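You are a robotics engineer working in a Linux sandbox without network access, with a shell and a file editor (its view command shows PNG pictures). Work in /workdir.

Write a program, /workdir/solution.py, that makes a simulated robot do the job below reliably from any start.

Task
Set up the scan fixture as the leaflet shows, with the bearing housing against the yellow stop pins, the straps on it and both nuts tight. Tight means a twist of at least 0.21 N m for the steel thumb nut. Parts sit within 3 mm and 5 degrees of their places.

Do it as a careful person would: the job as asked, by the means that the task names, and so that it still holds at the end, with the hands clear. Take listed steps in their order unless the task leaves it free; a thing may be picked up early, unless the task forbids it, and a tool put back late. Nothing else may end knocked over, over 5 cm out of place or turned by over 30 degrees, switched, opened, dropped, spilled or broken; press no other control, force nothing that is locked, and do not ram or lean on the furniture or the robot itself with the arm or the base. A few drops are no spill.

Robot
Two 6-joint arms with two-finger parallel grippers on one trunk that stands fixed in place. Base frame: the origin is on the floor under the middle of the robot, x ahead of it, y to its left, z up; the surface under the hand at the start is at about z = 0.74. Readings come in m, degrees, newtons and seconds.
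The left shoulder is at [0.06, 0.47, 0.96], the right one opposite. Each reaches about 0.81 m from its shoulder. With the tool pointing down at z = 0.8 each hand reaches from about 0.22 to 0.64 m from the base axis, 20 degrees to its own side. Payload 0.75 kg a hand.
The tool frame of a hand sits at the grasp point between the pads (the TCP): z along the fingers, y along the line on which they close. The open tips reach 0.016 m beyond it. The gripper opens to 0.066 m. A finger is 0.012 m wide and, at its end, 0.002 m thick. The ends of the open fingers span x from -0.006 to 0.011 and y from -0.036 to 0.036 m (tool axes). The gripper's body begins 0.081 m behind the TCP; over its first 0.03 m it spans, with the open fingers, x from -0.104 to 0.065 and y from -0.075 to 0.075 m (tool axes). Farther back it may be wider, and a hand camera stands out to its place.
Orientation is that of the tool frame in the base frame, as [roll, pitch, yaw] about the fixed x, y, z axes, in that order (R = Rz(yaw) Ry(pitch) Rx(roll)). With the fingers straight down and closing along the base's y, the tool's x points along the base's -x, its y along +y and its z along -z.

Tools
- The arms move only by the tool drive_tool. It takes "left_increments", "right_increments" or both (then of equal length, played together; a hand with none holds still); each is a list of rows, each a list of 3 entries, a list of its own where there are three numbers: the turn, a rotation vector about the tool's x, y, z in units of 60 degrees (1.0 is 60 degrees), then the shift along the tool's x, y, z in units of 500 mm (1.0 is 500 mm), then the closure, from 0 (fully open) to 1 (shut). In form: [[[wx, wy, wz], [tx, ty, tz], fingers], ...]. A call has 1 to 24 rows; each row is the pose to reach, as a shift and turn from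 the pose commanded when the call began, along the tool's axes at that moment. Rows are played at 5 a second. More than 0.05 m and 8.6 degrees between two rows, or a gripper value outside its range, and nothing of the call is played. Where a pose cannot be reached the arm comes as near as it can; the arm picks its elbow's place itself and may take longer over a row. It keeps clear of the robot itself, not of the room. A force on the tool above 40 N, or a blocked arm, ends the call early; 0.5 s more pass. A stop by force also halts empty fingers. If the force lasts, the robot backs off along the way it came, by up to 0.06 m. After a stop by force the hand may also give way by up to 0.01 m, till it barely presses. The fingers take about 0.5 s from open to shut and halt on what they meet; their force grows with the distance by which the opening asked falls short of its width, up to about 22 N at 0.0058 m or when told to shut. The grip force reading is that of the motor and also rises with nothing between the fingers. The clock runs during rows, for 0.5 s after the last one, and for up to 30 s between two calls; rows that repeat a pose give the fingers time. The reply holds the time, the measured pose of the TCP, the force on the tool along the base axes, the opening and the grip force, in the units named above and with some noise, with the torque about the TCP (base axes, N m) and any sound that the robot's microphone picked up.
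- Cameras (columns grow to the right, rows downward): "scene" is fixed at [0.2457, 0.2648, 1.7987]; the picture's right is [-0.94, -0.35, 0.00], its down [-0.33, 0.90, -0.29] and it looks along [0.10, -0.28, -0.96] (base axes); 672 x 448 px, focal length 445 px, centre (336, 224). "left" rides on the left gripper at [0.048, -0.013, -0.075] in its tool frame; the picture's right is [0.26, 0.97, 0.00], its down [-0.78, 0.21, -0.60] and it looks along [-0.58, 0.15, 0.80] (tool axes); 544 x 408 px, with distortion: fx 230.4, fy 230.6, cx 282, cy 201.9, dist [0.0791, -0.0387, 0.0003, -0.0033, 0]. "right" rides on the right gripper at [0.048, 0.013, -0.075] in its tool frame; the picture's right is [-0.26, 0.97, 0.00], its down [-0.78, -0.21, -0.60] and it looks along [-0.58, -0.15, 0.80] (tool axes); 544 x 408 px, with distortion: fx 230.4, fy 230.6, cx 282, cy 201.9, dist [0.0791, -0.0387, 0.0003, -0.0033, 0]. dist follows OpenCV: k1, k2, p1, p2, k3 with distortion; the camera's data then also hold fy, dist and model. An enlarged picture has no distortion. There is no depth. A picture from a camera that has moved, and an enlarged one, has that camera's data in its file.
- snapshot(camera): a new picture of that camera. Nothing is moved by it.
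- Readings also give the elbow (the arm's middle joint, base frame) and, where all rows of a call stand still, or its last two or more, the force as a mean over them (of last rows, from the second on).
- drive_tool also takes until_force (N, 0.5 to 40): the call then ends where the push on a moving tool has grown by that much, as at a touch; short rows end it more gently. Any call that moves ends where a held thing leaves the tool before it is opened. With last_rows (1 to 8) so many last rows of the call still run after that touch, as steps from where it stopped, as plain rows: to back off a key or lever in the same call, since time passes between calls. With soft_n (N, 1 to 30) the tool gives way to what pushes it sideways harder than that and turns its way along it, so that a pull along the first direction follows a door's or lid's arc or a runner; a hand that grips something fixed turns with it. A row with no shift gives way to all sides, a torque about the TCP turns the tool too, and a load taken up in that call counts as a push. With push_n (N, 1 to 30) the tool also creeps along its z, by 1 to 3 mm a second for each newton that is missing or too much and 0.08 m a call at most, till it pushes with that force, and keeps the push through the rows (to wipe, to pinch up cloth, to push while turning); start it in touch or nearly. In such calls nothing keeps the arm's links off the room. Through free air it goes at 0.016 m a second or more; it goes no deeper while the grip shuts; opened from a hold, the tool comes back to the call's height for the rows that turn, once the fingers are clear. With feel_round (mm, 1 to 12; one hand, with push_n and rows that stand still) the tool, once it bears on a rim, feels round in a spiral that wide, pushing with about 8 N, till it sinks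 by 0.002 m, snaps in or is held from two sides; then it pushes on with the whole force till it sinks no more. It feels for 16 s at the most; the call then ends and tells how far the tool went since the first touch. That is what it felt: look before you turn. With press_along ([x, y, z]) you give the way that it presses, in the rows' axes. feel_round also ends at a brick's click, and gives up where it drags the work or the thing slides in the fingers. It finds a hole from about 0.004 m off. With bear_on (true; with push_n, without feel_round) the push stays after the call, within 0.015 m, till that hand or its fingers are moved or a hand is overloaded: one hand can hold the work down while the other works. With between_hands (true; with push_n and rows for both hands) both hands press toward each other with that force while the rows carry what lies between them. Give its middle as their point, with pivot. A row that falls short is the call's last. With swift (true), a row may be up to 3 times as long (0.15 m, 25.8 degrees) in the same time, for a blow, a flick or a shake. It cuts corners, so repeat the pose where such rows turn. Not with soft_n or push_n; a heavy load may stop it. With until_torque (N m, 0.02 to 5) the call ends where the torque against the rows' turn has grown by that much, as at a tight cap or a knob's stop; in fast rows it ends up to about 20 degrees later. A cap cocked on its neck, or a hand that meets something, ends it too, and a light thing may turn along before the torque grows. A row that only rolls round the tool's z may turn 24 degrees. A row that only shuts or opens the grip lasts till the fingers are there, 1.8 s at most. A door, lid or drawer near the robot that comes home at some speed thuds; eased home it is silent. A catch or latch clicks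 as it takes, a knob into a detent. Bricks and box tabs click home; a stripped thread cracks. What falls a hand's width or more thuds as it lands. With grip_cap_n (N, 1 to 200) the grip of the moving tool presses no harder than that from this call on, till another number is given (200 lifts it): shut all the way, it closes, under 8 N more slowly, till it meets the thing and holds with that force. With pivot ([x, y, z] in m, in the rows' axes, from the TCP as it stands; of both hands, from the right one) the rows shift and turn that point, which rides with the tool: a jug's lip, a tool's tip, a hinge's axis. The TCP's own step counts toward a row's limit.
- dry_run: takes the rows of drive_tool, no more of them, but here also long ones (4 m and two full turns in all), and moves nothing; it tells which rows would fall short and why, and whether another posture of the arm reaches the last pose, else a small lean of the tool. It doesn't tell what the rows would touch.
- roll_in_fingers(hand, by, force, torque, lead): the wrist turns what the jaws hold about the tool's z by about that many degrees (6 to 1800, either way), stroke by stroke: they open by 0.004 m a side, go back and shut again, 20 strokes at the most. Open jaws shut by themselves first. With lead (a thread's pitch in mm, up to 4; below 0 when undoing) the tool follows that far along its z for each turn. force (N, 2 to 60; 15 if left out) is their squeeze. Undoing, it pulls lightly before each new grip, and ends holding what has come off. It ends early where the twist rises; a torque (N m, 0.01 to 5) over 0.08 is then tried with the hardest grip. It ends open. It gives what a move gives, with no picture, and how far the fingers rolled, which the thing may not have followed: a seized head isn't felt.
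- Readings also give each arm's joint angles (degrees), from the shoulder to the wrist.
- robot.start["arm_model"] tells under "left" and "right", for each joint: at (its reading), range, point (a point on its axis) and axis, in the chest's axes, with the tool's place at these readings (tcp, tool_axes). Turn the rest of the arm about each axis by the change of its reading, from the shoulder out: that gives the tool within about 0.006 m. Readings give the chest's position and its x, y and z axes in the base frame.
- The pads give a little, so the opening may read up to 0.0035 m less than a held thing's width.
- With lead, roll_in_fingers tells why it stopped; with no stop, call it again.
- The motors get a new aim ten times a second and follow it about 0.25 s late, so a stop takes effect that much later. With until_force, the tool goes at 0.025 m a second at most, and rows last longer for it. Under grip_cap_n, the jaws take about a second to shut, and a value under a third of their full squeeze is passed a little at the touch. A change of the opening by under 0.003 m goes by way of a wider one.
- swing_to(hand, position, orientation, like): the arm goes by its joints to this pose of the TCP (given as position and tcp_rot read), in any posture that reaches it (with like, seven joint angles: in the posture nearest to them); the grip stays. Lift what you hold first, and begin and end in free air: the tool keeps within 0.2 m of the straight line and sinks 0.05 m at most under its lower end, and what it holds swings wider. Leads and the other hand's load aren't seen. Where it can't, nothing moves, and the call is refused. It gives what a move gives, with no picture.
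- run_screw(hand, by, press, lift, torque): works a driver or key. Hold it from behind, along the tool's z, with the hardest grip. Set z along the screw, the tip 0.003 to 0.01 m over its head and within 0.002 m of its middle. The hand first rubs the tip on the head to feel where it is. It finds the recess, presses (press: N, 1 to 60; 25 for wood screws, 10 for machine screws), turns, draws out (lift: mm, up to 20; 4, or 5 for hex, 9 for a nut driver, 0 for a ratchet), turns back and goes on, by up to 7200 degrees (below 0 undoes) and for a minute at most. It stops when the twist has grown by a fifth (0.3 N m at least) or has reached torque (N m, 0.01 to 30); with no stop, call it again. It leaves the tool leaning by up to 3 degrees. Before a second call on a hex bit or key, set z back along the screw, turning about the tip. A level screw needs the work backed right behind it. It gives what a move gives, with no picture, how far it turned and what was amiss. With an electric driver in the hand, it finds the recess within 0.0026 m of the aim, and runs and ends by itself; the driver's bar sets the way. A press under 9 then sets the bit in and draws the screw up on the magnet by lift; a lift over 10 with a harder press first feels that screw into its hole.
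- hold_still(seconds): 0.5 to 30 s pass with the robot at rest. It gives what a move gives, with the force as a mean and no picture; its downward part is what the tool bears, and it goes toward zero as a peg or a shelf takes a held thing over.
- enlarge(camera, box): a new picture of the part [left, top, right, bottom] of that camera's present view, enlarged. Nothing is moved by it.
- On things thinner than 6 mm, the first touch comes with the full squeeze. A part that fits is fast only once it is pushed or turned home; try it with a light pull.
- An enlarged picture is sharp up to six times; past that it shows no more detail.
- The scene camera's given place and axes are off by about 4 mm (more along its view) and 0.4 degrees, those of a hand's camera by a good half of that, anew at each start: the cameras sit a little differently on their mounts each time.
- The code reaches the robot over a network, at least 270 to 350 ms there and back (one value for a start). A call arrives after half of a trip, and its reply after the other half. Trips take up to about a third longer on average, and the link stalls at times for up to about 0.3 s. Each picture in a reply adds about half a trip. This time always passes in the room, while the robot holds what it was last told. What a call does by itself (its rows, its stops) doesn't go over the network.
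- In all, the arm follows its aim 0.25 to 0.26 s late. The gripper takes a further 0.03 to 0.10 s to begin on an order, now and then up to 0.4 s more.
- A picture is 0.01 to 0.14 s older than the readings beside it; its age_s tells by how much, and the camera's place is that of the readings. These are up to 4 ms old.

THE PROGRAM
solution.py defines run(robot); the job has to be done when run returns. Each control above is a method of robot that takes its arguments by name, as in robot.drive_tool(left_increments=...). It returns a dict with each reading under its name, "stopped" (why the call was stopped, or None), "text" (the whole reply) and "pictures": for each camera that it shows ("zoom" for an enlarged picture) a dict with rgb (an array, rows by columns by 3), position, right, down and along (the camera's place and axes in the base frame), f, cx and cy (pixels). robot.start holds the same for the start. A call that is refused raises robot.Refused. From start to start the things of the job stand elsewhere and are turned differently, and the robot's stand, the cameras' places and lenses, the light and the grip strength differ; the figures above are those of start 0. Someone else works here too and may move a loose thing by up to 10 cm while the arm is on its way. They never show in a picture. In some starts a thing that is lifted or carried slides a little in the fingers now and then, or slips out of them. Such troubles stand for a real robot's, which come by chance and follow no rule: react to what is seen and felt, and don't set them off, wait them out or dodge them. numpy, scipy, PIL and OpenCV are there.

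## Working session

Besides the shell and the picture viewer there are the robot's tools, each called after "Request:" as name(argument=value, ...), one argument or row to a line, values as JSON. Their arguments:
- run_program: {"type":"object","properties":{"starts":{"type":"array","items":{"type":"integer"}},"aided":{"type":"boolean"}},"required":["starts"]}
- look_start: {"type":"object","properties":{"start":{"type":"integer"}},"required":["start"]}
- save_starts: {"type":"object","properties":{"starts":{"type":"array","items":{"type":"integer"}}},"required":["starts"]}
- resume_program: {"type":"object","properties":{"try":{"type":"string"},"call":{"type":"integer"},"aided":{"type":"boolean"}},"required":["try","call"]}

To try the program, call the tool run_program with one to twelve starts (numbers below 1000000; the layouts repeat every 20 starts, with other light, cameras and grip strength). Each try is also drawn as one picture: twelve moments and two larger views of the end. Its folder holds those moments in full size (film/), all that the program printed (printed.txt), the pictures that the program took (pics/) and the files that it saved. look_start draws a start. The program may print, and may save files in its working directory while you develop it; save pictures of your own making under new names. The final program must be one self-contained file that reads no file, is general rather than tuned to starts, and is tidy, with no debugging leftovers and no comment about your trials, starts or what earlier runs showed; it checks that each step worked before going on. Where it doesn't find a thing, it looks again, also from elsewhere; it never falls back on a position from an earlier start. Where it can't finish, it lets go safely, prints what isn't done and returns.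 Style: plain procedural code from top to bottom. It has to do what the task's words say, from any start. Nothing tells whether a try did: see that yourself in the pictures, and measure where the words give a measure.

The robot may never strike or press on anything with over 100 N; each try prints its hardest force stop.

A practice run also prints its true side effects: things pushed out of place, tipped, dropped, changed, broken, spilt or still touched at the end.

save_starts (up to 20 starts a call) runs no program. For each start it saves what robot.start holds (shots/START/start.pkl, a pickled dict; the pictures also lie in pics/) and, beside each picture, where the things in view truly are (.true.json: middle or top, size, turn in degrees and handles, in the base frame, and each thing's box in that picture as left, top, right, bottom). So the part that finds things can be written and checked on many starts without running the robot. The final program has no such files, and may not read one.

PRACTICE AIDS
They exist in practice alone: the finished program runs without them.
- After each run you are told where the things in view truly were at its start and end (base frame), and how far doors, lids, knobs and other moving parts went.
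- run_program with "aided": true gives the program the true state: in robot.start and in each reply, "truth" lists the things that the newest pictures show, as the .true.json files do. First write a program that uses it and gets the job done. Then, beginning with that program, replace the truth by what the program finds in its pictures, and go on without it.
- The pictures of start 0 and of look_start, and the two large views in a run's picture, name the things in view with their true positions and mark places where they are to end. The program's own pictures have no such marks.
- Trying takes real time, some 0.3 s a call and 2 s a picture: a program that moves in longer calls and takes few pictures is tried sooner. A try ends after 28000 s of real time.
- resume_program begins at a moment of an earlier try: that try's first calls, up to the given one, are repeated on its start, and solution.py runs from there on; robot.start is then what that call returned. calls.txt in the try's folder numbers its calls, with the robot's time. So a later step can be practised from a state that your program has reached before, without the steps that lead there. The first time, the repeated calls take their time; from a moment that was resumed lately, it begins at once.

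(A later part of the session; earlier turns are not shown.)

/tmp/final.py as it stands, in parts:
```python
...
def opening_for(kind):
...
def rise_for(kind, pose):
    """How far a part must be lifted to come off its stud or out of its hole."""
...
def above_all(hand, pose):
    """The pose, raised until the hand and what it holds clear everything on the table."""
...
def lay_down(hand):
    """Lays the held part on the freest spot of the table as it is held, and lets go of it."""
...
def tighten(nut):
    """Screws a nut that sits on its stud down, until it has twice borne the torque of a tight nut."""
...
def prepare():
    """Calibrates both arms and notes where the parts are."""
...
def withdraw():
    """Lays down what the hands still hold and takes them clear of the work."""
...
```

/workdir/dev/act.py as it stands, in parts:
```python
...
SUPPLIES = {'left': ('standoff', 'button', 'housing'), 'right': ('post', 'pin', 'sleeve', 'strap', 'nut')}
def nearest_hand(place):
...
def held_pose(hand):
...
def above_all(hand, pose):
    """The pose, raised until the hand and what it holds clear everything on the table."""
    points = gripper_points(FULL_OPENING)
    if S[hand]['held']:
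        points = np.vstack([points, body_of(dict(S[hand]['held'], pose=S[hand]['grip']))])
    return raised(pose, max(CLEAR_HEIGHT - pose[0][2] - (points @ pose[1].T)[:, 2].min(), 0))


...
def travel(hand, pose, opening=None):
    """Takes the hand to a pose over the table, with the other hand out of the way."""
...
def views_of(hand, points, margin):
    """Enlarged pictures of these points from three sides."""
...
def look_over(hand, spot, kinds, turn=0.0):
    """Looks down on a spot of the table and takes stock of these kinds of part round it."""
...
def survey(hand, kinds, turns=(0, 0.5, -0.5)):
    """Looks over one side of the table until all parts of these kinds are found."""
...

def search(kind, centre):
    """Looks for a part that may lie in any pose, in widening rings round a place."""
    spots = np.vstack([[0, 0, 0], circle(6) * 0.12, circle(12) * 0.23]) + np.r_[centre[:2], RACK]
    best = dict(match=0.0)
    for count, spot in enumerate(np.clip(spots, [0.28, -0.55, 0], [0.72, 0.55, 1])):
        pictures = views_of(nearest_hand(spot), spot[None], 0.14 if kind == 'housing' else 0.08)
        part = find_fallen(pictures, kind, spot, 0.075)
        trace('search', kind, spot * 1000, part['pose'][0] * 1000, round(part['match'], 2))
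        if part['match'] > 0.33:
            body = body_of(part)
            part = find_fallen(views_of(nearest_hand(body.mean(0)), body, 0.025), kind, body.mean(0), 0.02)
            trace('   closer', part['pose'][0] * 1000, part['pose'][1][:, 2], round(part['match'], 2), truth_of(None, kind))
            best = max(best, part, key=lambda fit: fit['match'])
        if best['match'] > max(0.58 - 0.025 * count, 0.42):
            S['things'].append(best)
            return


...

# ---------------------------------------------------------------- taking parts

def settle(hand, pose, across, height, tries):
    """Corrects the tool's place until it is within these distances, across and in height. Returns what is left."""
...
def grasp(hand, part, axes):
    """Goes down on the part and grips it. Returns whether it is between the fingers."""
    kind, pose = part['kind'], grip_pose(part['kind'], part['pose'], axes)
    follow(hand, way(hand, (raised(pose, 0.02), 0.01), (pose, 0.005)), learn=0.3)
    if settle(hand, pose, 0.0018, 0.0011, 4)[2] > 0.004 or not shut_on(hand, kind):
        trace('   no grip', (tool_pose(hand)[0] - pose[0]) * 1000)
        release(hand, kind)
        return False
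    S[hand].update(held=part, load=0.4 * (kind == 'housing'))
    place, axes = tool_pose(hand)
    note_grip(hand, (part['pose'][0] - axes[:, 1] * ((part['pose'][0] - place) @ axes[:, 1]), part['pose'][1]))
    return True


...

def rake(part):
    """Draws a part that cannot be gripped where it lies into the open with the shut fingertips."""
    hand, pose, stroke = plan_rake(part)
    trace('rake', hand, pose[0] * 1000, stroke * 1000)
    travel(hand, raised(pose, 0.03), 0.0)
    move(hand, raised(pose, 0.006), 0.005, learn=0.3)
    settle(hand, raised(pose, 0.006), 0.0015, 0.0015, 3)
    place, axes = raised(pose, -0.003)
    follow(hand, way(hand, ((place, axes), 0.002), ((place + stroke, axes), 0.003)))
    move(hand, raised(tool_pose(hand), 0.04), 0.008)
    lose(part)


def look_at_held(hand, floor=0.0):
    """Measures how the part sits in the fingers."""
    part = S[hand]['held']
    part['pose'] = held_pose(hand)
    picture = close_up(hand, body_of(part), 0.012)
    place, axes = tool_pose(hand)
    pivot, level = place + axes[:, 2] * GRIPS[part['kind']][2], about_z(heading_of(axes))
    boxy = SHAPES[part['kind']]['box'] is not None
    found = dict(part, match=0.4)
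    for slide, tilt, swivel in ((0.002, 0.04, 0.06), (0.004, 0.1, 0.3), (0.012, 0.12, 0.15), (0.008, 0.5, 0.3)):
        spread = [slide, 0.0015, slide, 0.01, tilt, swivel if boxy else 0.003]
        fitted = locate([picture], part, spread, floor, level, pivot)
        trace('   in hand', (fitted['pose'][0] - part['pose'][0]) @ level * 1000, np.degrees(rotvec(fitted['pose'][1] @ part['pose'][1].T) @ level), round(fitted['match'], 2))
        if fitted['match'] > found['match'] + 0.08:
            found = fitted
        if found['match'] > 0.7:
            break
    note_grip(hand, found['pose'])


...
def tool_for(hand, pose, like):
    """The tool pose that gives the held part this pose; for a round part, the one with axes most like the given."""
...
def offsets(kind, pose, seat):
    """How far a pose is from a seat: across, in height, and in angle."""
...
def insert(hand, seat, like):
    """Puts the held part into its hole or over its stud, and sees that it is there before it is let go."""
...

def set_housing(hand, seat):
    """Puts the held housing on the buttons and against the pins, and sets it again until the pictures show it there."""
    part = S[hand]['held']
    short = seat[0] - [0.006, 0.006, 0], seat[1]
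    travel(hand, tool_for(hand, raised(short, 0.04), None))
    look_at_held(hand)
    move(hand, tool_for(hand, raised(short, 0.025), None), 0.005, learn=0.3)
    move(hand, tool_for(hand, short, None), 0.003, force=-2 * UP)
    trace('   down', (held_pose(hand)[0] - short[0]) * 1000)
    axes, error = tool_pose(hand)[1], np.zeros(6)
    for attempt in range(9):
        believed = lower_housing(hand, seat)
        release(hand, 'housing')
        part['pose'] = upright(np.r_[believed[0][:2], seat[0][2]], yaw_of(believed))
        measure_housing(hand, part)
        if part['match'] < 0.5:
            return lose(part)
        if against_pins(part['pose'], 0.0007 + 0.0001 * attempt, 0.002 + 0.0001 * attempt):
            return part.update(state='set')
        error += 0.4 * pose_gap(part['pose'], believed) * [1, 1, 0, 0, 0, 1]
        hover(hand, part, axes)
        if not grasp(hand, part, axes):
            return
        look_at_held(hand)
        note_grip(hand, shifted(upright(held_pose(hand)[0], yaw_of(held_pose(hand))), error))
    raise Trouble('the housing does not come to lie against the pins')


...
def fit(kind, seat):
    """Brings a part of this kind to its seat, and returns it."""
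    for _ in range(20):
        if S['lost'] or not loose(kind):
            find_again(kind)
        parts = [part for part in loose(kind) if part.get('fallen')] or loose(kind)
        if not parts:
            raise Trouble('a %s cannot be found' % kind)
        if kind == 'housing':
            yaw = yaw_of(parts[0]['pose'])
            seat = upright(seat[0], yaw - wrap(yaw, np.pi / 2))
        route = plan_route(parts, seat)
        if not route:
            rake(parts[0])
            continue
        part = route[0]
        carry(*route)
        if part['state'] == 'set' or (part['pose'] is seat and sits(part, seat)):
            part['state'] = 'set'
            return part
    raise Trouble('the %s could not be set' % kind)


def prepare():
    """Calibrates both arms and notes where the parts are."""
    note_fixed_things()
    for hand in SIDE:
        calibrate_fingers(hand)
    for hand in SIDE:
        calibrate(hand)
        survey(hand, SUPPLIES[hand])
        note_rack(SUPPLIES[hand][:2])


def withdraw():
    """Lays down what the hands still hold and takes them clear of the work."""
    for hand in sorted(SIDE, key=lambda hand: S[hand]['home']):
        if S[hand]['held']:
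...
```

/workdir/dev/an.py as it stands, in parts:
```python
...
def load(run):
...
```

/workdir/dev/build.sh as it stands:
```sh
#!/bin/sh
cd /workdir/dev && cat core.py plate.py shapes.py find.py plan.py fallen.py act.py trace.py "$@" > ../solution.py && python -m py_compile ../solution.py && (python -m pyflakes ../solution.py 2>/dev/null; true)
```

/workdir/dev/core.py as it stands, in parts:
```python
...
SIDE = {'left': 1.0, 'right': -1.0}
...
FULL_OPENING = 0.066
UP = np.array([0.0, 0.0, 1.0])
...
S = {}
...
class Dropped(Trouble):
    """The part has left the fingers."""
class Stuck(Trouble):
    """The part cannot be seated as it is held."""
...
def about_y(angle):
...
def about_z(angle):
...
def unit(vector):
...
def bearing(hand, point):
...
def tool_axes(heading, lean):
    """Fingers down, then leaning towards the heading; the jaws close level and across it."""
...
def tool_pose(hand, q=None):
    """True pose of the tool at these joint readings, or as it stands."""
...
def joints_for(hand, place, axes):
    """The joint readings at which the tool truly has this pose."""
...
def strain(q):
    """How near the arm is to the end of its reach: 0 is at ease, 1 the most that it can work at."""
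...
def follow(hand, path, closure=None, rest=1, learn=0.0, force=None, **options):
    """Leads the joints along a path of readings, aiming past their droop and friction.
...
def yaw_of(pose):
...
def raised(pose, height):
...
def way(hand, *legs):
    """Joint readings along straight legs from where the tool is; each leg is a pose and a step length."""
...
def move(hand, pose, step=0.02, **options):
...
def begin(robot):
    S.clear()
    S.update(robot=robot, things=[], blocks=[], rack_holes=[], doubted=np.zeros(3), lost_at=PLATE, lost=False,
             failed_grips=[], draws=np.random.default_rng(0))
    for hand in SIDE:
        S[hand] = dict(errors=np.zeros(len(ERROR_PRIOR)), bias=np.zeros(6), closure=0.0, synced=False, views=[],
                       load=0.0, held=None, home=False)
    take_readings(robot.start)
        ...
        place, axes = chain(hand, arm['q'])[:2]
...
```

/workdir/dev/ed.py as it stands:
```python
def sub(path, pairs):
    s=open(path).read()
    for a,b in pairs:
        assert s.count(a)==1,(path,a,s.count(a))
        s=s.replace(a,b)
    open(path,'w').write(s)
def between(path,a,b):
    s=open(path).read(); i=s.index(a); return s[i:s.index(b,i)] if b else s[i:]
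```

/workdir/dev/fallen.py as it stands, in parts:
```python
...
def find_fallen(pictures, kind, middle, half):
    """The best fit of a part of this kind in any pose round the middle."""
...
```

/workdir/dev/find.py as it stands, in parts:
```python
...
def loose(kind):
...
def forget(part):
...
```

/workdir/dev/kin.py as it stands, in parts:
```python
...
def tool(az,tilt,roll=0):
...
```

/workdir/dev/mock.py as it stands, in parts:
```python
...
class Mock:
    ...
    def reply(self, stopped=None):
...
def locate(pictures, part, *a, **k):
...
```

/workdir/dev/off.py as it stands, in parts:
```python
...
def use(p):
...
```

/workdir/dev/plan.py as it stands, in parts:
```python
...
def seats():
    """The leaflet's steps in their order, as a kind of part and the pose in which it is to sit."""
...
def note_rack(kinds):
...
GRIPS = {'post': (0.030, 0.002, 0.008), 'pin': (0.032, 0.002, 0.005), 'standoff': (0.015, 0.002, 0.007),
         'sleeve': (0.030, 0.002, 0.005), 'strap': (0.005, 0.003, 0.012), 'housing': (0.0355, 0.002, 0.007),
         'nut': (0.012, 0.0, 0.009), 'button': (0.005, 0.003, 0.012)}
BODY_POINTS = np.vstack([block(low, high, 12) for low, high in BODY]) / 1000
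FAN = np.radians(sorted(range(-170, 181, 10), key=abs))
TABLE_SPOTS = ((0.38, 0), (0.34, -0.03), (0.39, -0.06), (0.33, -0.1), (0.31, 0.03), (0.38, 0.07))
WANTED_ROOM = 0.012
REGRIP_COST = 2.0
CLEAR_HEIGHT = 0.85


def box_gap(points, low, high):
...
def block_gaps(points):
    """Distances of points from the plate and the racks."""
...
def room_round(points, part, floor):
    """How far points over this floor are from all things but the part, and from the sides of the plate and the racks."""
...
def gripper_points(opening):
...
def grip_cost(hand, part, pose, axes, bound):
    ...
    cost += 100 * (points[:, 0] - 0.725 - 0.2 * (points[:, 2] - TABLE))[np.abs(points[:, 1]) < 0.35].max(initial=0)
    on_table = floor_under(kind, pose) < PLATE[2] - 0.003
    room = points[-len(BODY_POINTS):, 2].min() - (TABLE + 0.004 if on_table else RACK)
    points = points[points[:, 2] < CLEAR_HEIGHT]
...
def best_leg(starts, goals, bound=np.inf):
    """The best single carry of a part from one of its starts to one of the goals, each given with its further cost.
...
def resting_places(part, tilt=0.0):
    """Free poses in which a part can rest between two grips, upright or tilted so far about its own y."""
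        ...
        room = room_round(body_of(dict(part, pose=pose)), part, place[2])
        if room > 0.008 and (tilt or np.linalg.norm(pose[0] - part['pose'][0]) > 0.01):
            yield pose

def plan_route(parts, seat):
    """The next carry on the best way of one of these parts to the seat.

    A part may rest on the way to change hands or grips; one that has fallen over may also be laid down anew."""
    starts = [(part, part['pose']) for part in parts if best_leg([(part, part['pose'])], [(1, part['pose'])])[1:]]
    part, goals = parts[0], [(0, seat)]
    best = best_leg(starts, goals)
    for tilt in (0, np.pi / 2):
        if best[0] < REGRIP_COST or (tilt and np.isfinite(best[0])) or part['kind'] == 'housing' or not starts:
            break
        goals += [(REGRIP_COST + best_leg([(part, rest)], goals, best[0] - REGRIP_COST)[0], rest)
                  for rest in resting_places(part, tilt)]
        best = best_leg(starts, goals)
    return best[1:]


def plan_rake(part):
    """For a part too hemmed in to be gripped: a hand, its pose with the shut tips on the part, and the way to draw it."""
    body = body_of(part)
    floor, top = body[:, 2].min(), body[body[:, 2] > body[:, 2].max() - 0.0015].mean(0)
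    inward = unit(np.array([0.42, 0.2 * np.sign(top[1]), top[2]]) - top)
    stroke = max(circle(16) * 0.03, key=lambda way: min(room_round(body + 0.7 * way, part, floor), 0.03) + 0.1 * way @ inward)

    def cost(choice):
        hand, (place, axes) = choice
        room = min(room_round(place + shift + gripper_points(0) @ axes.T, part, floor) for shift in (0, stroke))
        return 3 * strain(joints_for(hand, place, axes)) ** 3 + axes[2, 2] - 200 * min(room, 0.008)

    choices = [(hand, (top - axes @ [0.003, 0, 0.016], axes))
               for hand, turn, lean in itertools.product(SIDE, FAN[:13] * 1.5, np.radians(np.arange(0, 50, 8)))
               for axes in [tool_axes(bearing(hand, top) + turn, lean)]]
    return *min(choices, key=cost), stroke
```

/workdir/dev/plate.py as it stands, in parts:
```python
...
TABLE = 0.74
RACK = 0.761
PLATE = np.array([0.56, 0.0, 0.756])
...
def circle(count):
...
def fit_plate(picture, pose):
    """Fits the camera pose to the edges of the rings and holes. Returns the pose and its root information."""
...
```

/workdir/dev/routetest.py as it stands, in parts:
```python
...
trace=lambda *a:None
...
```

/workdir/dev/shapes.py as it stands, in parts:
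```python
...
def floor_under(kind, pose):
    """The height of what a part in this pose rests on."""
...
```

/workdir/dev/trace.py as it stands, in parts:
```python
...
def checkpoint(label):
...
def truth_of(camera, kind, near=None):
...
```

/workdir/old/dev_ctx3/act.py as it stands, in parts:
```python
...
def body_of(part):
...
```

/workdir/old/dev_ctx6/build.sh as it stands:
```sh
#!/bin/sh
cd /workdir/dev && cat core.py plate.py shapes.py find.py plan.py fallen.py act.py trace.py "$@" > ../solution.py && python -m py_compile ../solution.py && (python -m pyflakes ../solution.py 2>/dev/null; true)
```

View /tmp/a.png

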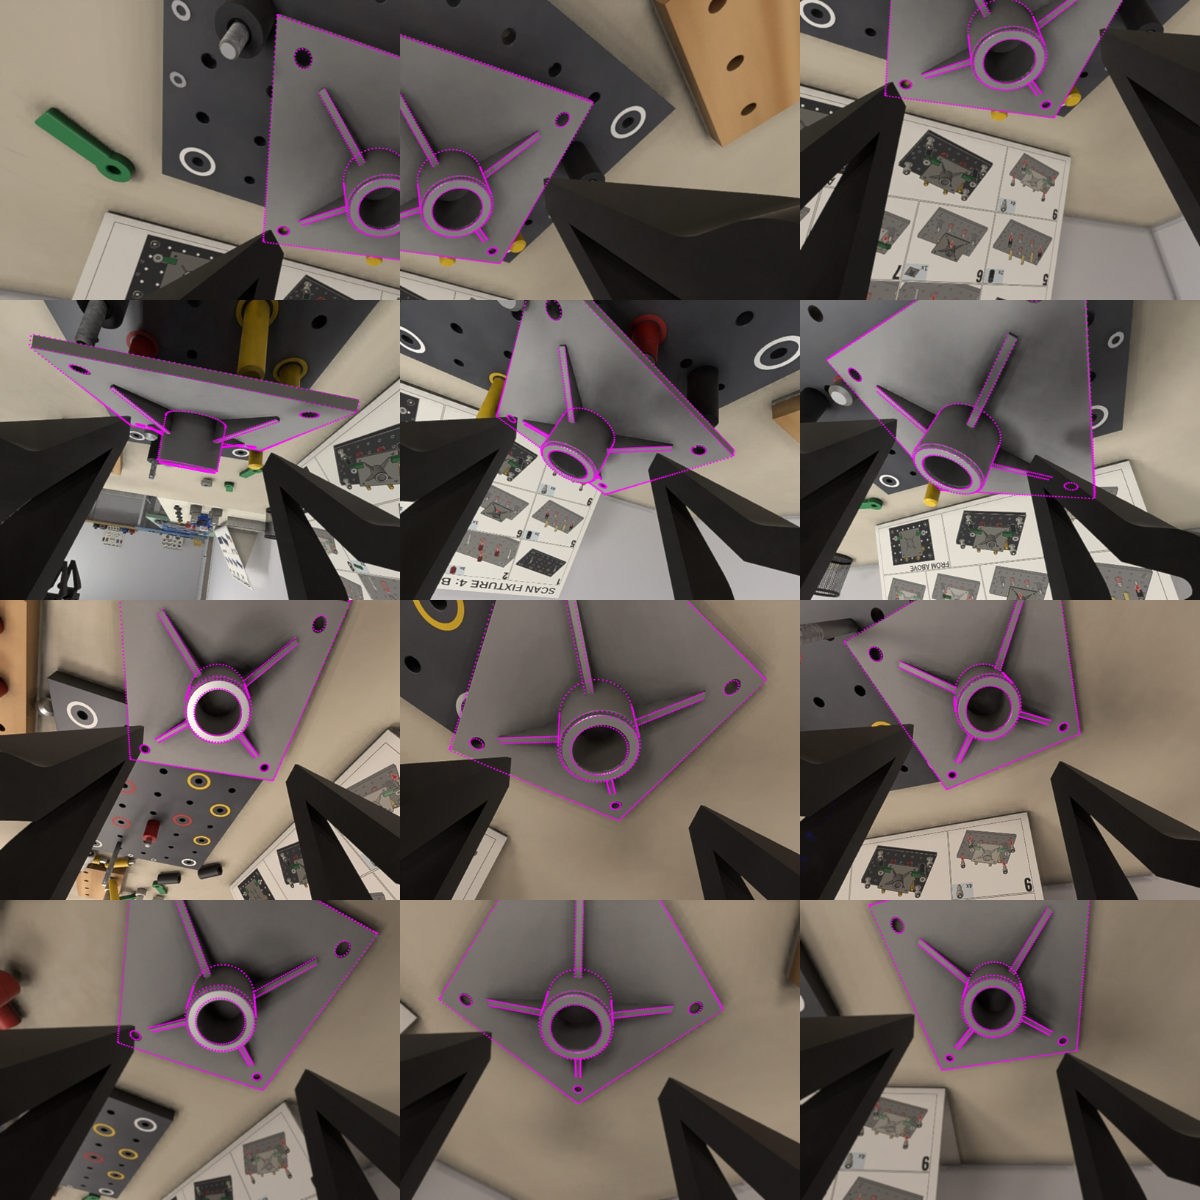

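```bash
cd /workdir; python - <<'EOF'
import sys; sys.path.insert(0,'dev')
from ed import *
sub('dev/core.py',[("             failed_grips=[], draws=","             failed_grips=[], headroom=0.0, draws=")])
sub('dev/plan.py',[
("""'housing': (0.0355, 0.002, 0.007),
         'nut': (0.012, 0.0, 0.009)""","""'housing': (0.0335, 0.002, 0.007),
         'nut': (0.012, 0.0, 0.006)"""),
("(0.34, -0.03), (0.39, -0.06), (0.33, -0.1), (0.31, 0.03), (0.38, 0.07))","(0.34, -0.03), (0.39, -0.06), (0.34, -0.1), (0.33, 0.03), (0.38, 0.07))"),
("CLEAR_HEIGHT = 0.85\n","CLEAR_HEIGHT = 0.85\nTIPPING = np.radians(68)\n"),
("""    on_table = floor_under(kind, pose) < PLATE[2] - 0.003
""","""    cost += 100 * (0.215 - points[:, 0]).max(initial=0)
    cost += 2 * sum(np.abs(tool[0] - failed[0]).max() < 0.008 and np.abs(axes - failed[1]).max() < 0.25
                    for failed in S['failed_grips'])
    on_table = floor_under(kind, pose) < PLATE[2] - 0.003
"""),
("""        if room > 0.008 and (tilt""","""        if room > (0.025 if tilt == TIPPING else 0.008) and (tilt"""),
(between('dev/plan.py','def plan_route',None),'''def plan_route(parts, seat):
    """The next carry on the best way of one of these parts to the seat.

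    A part may rest on the way to change hands or grips; one that has fallen over may also be laid down anew.
    A strap that lies face down is stood on its end, leaning so that it falls face up when it is let go."""
    starts = [(part, part['pose']) for part in parts if best_leg([(part, part['pose'])], [(1, part['pose'])])[1:]]
    part, goals = parts[0], [(0, seat)]
    best = best_leg(starts, goals)
    for tilt in {'housing': (), 'strap': (0, TIPPING, np.pi)}.get(part['kind'], (0, np.pi / 2)):
        if best[0] < REGRIP_COST or (tilt and np.isfinite(best[0])) or not starts:
            break
        goals += [(REGRIP_COST + (tilt != TIPPING and best_leg([(part, rest)], goals, best[0] - REGRIP_COST)[0]), rest)
                  for rest in resting_places(part, tilt)]
        best = best_leg(starts, goals)
    return best[1:]


def plan_nudge(part):
    """For a part that cannot be gripped as it lies: a hand, its pose with the shut tips at the part, and their stroke.

    The stroke goes into the open, across a part that can roll, and so that a strap on its edge falls face up."""
    body, axis = body_of(part), part['pose'][1][:, 2]
    floor, top = body[:, 2].min(), body[body[:, 2] > body[:, 2].max() - 0.0015].mean(0)
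    inward = unit(np.array([0.42, 0.2 * np.sign(top[1]), top[2]]) - top)

    def merit(way):
        across = abs(way @ axis) - 0.4 * way @ axis if part['kind'] == 'strap' else 0.5 * np.linalg.norm(np.cross(way, axis))
        room = min(room_round(body + 0.02 * way, part, floor), 0.015)
        return room + 0.008 * way @ inward + 0.02 * across + S['draws'].uniform(0, 0.004)

    def cost(choice):
        hand, (place, axes), behind = choice
        room = min(room_round(place + shift + gripper_points(0) @ axes.T, part, floor) for shift in (0, stroke))
        return 3 * strain(joints_for(hand, place, axes)) ** 4 + axes[2, 2] - 200 * min(room, 0.005) - 40 * behind

    stroke = max(circle(16), key=merit) * 0.035
    choices = [(hand, (top - unit(stroke) * behind - axes @ [0.003, 0, 0.016] - UP * 0.005, axes), behind)
               for hand, turn, lean in itertools.product(SIDE, FAN[:13] * 1.5, np.radians(np.arange(0, 50, 8)))
               for axes in [tool_axes(bearing(hand, top) + turn, lean)] for behind in (0, 0.011)]
    return *min(choices, key=cost)[:2], stroke
'''),
])
sub('dev/act.py',[
("return raised(pose, max(CLEAR_HEIGHT - pose[0][2]","return raised(pose, max(CLEAR_HEIGHT + S['headroom'] - pose[0][2]"),
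(between('dev/act.py','def search','# ---------------------------------------------------------------- taking'),'''def search(kind, spots):
    """Looks round these spots for a part that may lie in any pose."""
    best, height = dict(match=0.0), RACK + 0.05 * (kind == 'housing')
    for count, spot in enumerate(np.clip(spots, [0.28, -0.55, height], [0.7, 0.55, height])):
        pictures = views_of(nearest_hand(spot), spot[None], 0.14 if kind == 'housing' else 0.08)
        part = find_fallen(pictures, kind, spot, 0.075)
        trace('search', kind, spot * 1000, part['pose'][0] * 1000, round(part['match'], 2))
        if part['match'] > 0.33:
            body = body_of(part)
            part = find_fallen(views_of(nearest_hand(body.mean(0)), body, 0.025), kind, body.mean(0), 0.02)
            trace('   closer', part['pose'][0] * 1000, part['pose'][1][:, 2], round(part['match'], 2), truth_of(None, kind))
            best = max(best, part, key=lambda fit: fit['match'])
        if best['match'] > (max(0.57 - 0.015 * count, 0.48) if count + 1 < len(spots) else 0.42):
            return S['things'].append(best)


def find_again(kind):
    """Looks for a part of this kind that is not where it was: where it seems to be, then in widening rings."""
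    place, S['lost'], known = S['lost_at'], False, set(map(id, loose(kind)))
    look_over(nearest_hand(place), place, [kind])
    hints = [part for part in loose(kind) if id(part) not in known]
    for part in hints:
        forget(part)
    search(kind, [part['pose'][0] for part in hints] + [place, *(place + circle(6) * 0.12), *(place + circle(12) * 0.23)])
    for hand in sorted(SIDE, key=lambda hand: hand != nearest_hand(place)):
        survey(hand, [kind], (0,))


def lose(part):
    S.update(lost=True, lost_at=part['pose'][0], headroom=0.025 * (part['kind'] == 'housing'))
    forget(part)


'''),
("""        trace('   no grip', (tool_pose(hand)[0] - pose[0]) * 1000)
""","""        trace('   no grip', (tool_pose(hand)[0] - pose[0]) * 1000)
        S['failed_grips'].append(pose)
"""),
(between('dev/act.py','def rake','def look_at_held'),'''def nudge(part):
    """Pushes a part that cannot be gripped as it lies over or into the open, with the shut fingertips."""
    hand, pose, stroke = plan_nudge(part)
    trace('nudge', hand, pose[0] * 1000, stroke * 1000)
    travel(hand, raised(pose, 0.035), 0.0)
    move(hand, raised(pose, 0.012), 0.005, learn=0.3)
    settle(hand, raised(pose, 0.012), 0.0015, 0.0015, 3)
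    follow(hand, way(hand, (pose, 0.002), ((pose[0] + stroke, pose[1]), 0.003)))
    move(hand, raised(tool_pose(hand), 0.04), 0.008)
    part['pose'] = part['pose'][0] + stroke, part['pose'][1]


'''),
("if fitted['match'] > found['match'] + 0.08:","if fitted['match'] > found['match'] + 0.04:"),
(between('dev/act.py','def set_housing',"    axes, error = tool_pose"),'''def land_housing(hand, seat):
    """Lowers the held housing on the buttons, a little short of the pins."""
    short = seat[0] - [0.006, 0.006, 0], seat[1]
    for _ in range(4):
        travel(hand, tool_for(hand, raised(short, 0.04), None))
        look_at_held(hand)
        move(hand, tool_for(hand, raised(short, 0.025), None), 0.005, learn=0.3)
        move(hand, tool_for(hand, short, None), 0.003, force=-2 * UP)
        look_at_held(hand)
        trace('   down', (held_pose(hand)[0] - short[0]) * 1000, offsets('housing', held_pose(hand), short)[2] * 57.3)
        if (offsets('housing', held_pose(hand), short) < [0.01, 0.004, 0.07]).all():
            return
    raise Stuck('the housing does not come down on the buttons')


def set_housing(hand, seat):
    """Puts the held housing on the buttons and against the pins, and sets it again until the pictures show it there."""
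    part = S[hand]['held']
    land_housing(hand, seat)
'''),
("""        if not route:
            rake(parts[0])
            continue
""","""        if not route:
            if parts[0].get('fallen'):
                nudge(parts[0])
            lose(parts[0])
            continue
"""),
("""            part['state'] = 'set'
            return part
""","""            part['state'], S['headroom'] = 'set', 0.0
            return part
"""),
("""        note_rack(SUPPLIES[hand][:2])
""","""        note_rack(SUPPLIES[hand][:2])
        for part in [part for kind in SUPPLIES[hand][2:] for part in loose(kind)]:
            if block_gaps(part['pose'][0][None] + UP * 0.002).min() < 0.001:
                forget(part)
        survey(hand, SUPPLIES[hand][2:])
"""),
])
EOF
cat dev/routetest.py; cat > dev/routetest2.py <<'EOF'
exec(open('/workdir/dev/off.py').read())
run=sys.argv[1]; C=pickle.load(open('/workdir/runs/%s/ckpt.pkl'%run,'rb'))
rng=np.random.default_rng(int(sys.argv[3]) if len(sys.argv)>3 else 0)
kind=sys.argv[2]; index={'strap':13,'nut':15,'post':17}[kind]
c=[c for c in C if c['label']==(index,kind)][0]; S.update(c['state'],reply=c['reply'],failed_grips=[],draws=np.random.default_rng(0))
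seat=seats()[index][1]; part=loose(kind)[0]
for trial in range(8):
    while True:
        place=np.array([rng.uniform(0.33,0.7),rng.uniform(-0.42,0.1),TABLE]); axes=about_z(rng.uniform(-3.14,3.14))@about_y(np.pi if trial%2==0 or kind=='strap' else np.pi/2)
        pose=raised((place,axes),TABLE-floor_under(kind,(place,axes)))
        if room_round(body_of(dict(part,pose=pose)),part,TABLE)>0.012: break
    part['pose']=pose; t=time.time(); txt='%s yaw %.0f tilt %.0f:'%(place[:2]*1000,np.degrees(yaw_of(pose)),np.degrees(np.arccos(axes[2,2])))
    for leg in range(5):
        r=plan_route([part],seat)
        if not r: txt+=' NONE'; break
        _,hand,a,b,end=r; tilt=np.degrees(np.arccos(np.clip(end[1][2,2],-1,1)))
        txt+=' %s %.0f/%.0f->%s t%.0f'%(hand[0],np.degrees(np.arccos(-a[2,2])),np.degrees(np.arccos(-b[2,2])),(end[0][:2]*1000).round(),tilt)
        part['pose']=end
        if end is seat or abs(tilt-68)<1: break
    print(txt,'%.0fs'%(time.time()-t),flush=True)
EOF
timeout 500 python dev/routetest2.py 019_start42 strap
```

```text
exec(open('/workdir/dev/plantest.py').read().split("if __name__")[0])
exec(open('/workdir/dev/droptest.py').read().split("\n",1)[1].split("if __name__")[0])
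trace=lambda *a:None
for s in sys.argv[1:]:
    load_state(f'018_start{s}'); keep=dict(S)
    for t,kind,truth,P in cases(s):
        if kind=='housing': continue
        S['things']=[dict(x) for x in P[0]['things']]; S['blocks']=P[0]['blocks']
        f=max(pickle.load(open(f'/tmp/fits_{s}_{round(t)}.pkl','rb')),key=lambda f:f['match']); S['things'].append(f)
        seat=[x for k,x in seats() if k==kind][0]; out=''; t0=time.time(); start=f['pose']
        for _ in range(4):
            r=plan_route([f],seat)
            if not r:
                h,pose,st=plan_rake(f); out+=' RAKE %s lean %.0f strain %.2f %s'%(h,np.degrees(np.arccos(-pose[1][2,2])),strain(joints_for(h,*pose)),(st*1000).round()); f['pose']=(f['pose'][0]+st*0.45,f['pose'][1]); continue
            out+=show(r,kind); f['pose']=r[4]
            if r[4] is seat: break
        print(s,round(t),kind,(start[0]*1000).round(),'t%d'%np.degrees(np.arccos(np.clip(start[1][2,2],-1,1))),'%.0fs'%(time.time()-t0),out,flush=True)
[ 565.68 -279.71] yaw 15 tilt 180: r 0/0->[390. -60.] t180 r 40/72->[330.  30.] t68 35s
[336.12   2.9 ] yaw -31 tilt 180: l 56/56->[390. -60.] t68 11s
[ 647.24 -402.54] yaw -97 tilt 180: r 12/12->[390. -60.] t180 r 40/72->[330.  30.] t68 36s
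[394.99  28.85] yaw -165 tilt 180: r 12/12->[390. -60.] t180 r 40/72->[330.  30.] t68 37s
[375.98 -71.28] yaw -127 tilt 180: r 0/0->[390. -60.] t180 r 40/72->[330.  30.] t68 36s
[ 557.69 -220.49] yaw -1 tilt 180: r 0/0->[390. -60.] t180 r 40/72->[330.  30.] t68 37s
[ 584.73 -217.76] yaw 49 tilt 180: r 56/56->[330.  30.] t68 10s
[ 549.89 -244.29] yaw 141 tilt 180: r 0/0->[390. -60.] t180 r 40/72->[330.  30.] t68 37s
```

```bash
cd /workdir; cat > /tmp/v15.py <<'EOF'
exec(open('/workdir/dev/off.py').read())
def trace(*a): pass
for run in ('019_start40','019_start41','019_start42','019_start44','018_start28','018_start29','018_start32','018_start36'):
    L=load(run)
    P=[p for p in L if p['tag']=='housing' and p['f']<240][-2:]
    nxt=[p for p in L if p['tag']=='strap'][0]
    h=[t for t in nxt['things'] if t['kind']=='housing'][0]
    tr=[t for p in P for t in p['truth'] if 'housing' in t['name']][-1:]
    S['things']=[t for t in P[0]['things'] if t['kind']!='housing']
    Q=[]
    for p in P:
        p=use(p); f=fit_plate(p,p['pose'])
        if f: p['pose']=f[0]
        Q.append(p)
    f=locate(Q,h,[0.004,0.004,0.0003,1e-6,1e-6,0.05],h['pose'][0][2])
    print(run,h['pose'][0]*1000,round(h['match'],2),'new',f['pose'][0]*1000,round(np.degrees(yaw_of(f['pose'])),2),round(f['match'],2),[(t['centre'],t['yaw']) for t in tr])
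    del L
EOF
python /tmp/v15.py; cat > dev/e12.py <<'EOF'
START = int(os.getcwd().split('start')[-1]) if 'start' in os.getcwd() else 0
RNG = np.random.default_rng(START)
CHANCE = {'housing': 0.4, 'strap': 1.0, 'nut': 1.0, 'post': 0.5}
CAMPAIGN = 2000 <= START < 3000
class Late(Exception): pass
_set_down, _send, _trace_picture = set_down, send, trace_picture
def trace_picture(p, reply):
    if S.get('tag') in CHANCE or not CAMPAIGN: _trace_picture(p, reply)
    else: S['last_truth'] = {'truth': reply.get('truth', [])}
def send(*a, **k):
    if S['reply']['t'] > (4300 if CAMPAIGN else 3000): raise Late()
    return _send(*a, **k)
def set_down(hand, end, like):
    part = S[hand]['held']; kind = part['kind']
    if S.get('inject') and RNG.random() < 0.75:
        S['inject'] = False
        pose = tool_for(hand, raised(end, rise_for(kind, end) + 0.018), like)
        path = way(hand, (above_all(hand, tool_pose(hand)), 0.02), (above_all(hand, pose), 0.04))
        k = 2 + int(RNG.random() ** 1.5 * max(len(path) - 3, 1))
        follow(hand, path[:k])
        S[hand].update(held=None)
        follow(hand, path[k:k + 2] or path[-1:], 1 - opening_for(kind) / FULL_OPENING)
        raise Dropped('INJECTED ' + kind)
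    return _set_down(hand, end, like)
def main(robot):
    begin(robot)
    trace('start', os.getcwd())
    prepare()
    skip = set()
    for index, (kind, seat) in enumerate(seats()):
        if kind in skip: continue
        try:
            S['tag'] = kind
            S['inject'] = CAMPAIGN and RNG.random() < CHANCE.get(kind, 0)
            checkpoint((index, kind))
            part = fit(kind, seat)
            if kind == 'nut' and not CAMPAIGN:
                checkpoint((index, 'tighten'))
                tighten(part)
        except Trouble as t:
            trace('TROUBLE', t); print('TROUBLE', t)
            if not CAMPAIGN: break
            skip |= {kind} | ({'strap', 'nut'} if kind in ('housing', 'strap') else set())
            S['lost'] = False
            for h in SIDE:
                if S[h]['held']: lay_down(h); S['lost'] = False
    withdraw()
EOF
dev/build.sh e12.py && timeout 500 python dev/mock.py 0 2>&1 | tail -5; tail -3 /tmp/mock/trace.txt
```

```text
019_start40 [561.38   0.5  793.74] 0.81 new [561.28   0.52 794.  ] -0.49 0.86 [([0.559, 0.001, 0.814], -91.0)]
019_start41 [560.06   1.56 793.63] 0.7 new [559.9    1.66 793.85] 0.55 0.78 [([0.558, 0.002, 0.814], -90.0)]
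019_start42 [561.     0.61 793.69] 0.75 new [560.85   0.66 793.98] 90.53 0.82 [([0.559, 0.001, 0.814], -89.0)]
019_start44 [560.04   1.81 793.67] 0.72 new [559.98   1.92 793.9 ] 89.98 0.81 [([0.558, 0.002, 0.814], -90.0)]
018_start28 [560.78   1.15 793.71] 0.64 new [560.91   1.25 793.93] 90.38 0.81 [([0.558, 0.001, 0.814], -90.0)]
018_start29 [560.67   0.83 793.7 ] 0.72 new [560.5    0.94 793.96] 89.3 0.86 [([0.558, 0.001, 0.814], -91.0)]
018_start32 [560.19   1.11 793.61] 0.66 new [560.05   1.2  793.78] 89.56 0.81 [([0.558, 0.002, 0.814], -91.0)]
t 1315.199999999999 min q5 0.274489798476982
1305.7    held off [ 0.02 -0.51  0.  ]
1310.7    sits [0. 0. 0.] [0. 0. 0.] 0.9
1315.2 wall 43.36800742149353 cpu 44.140917372Traceback (most recent call last):
  File "/tmp/v15.py", line 7, in <module>
    h=[t for t in nxt['things'] if t['kind']=='housing'][0]
      ~~~~~~~~~~~~~~~~~~~~~~~~~~~~~~~~~~~~~~~~~~~~~~~~~~^^^
IndexError: list index out of range
```

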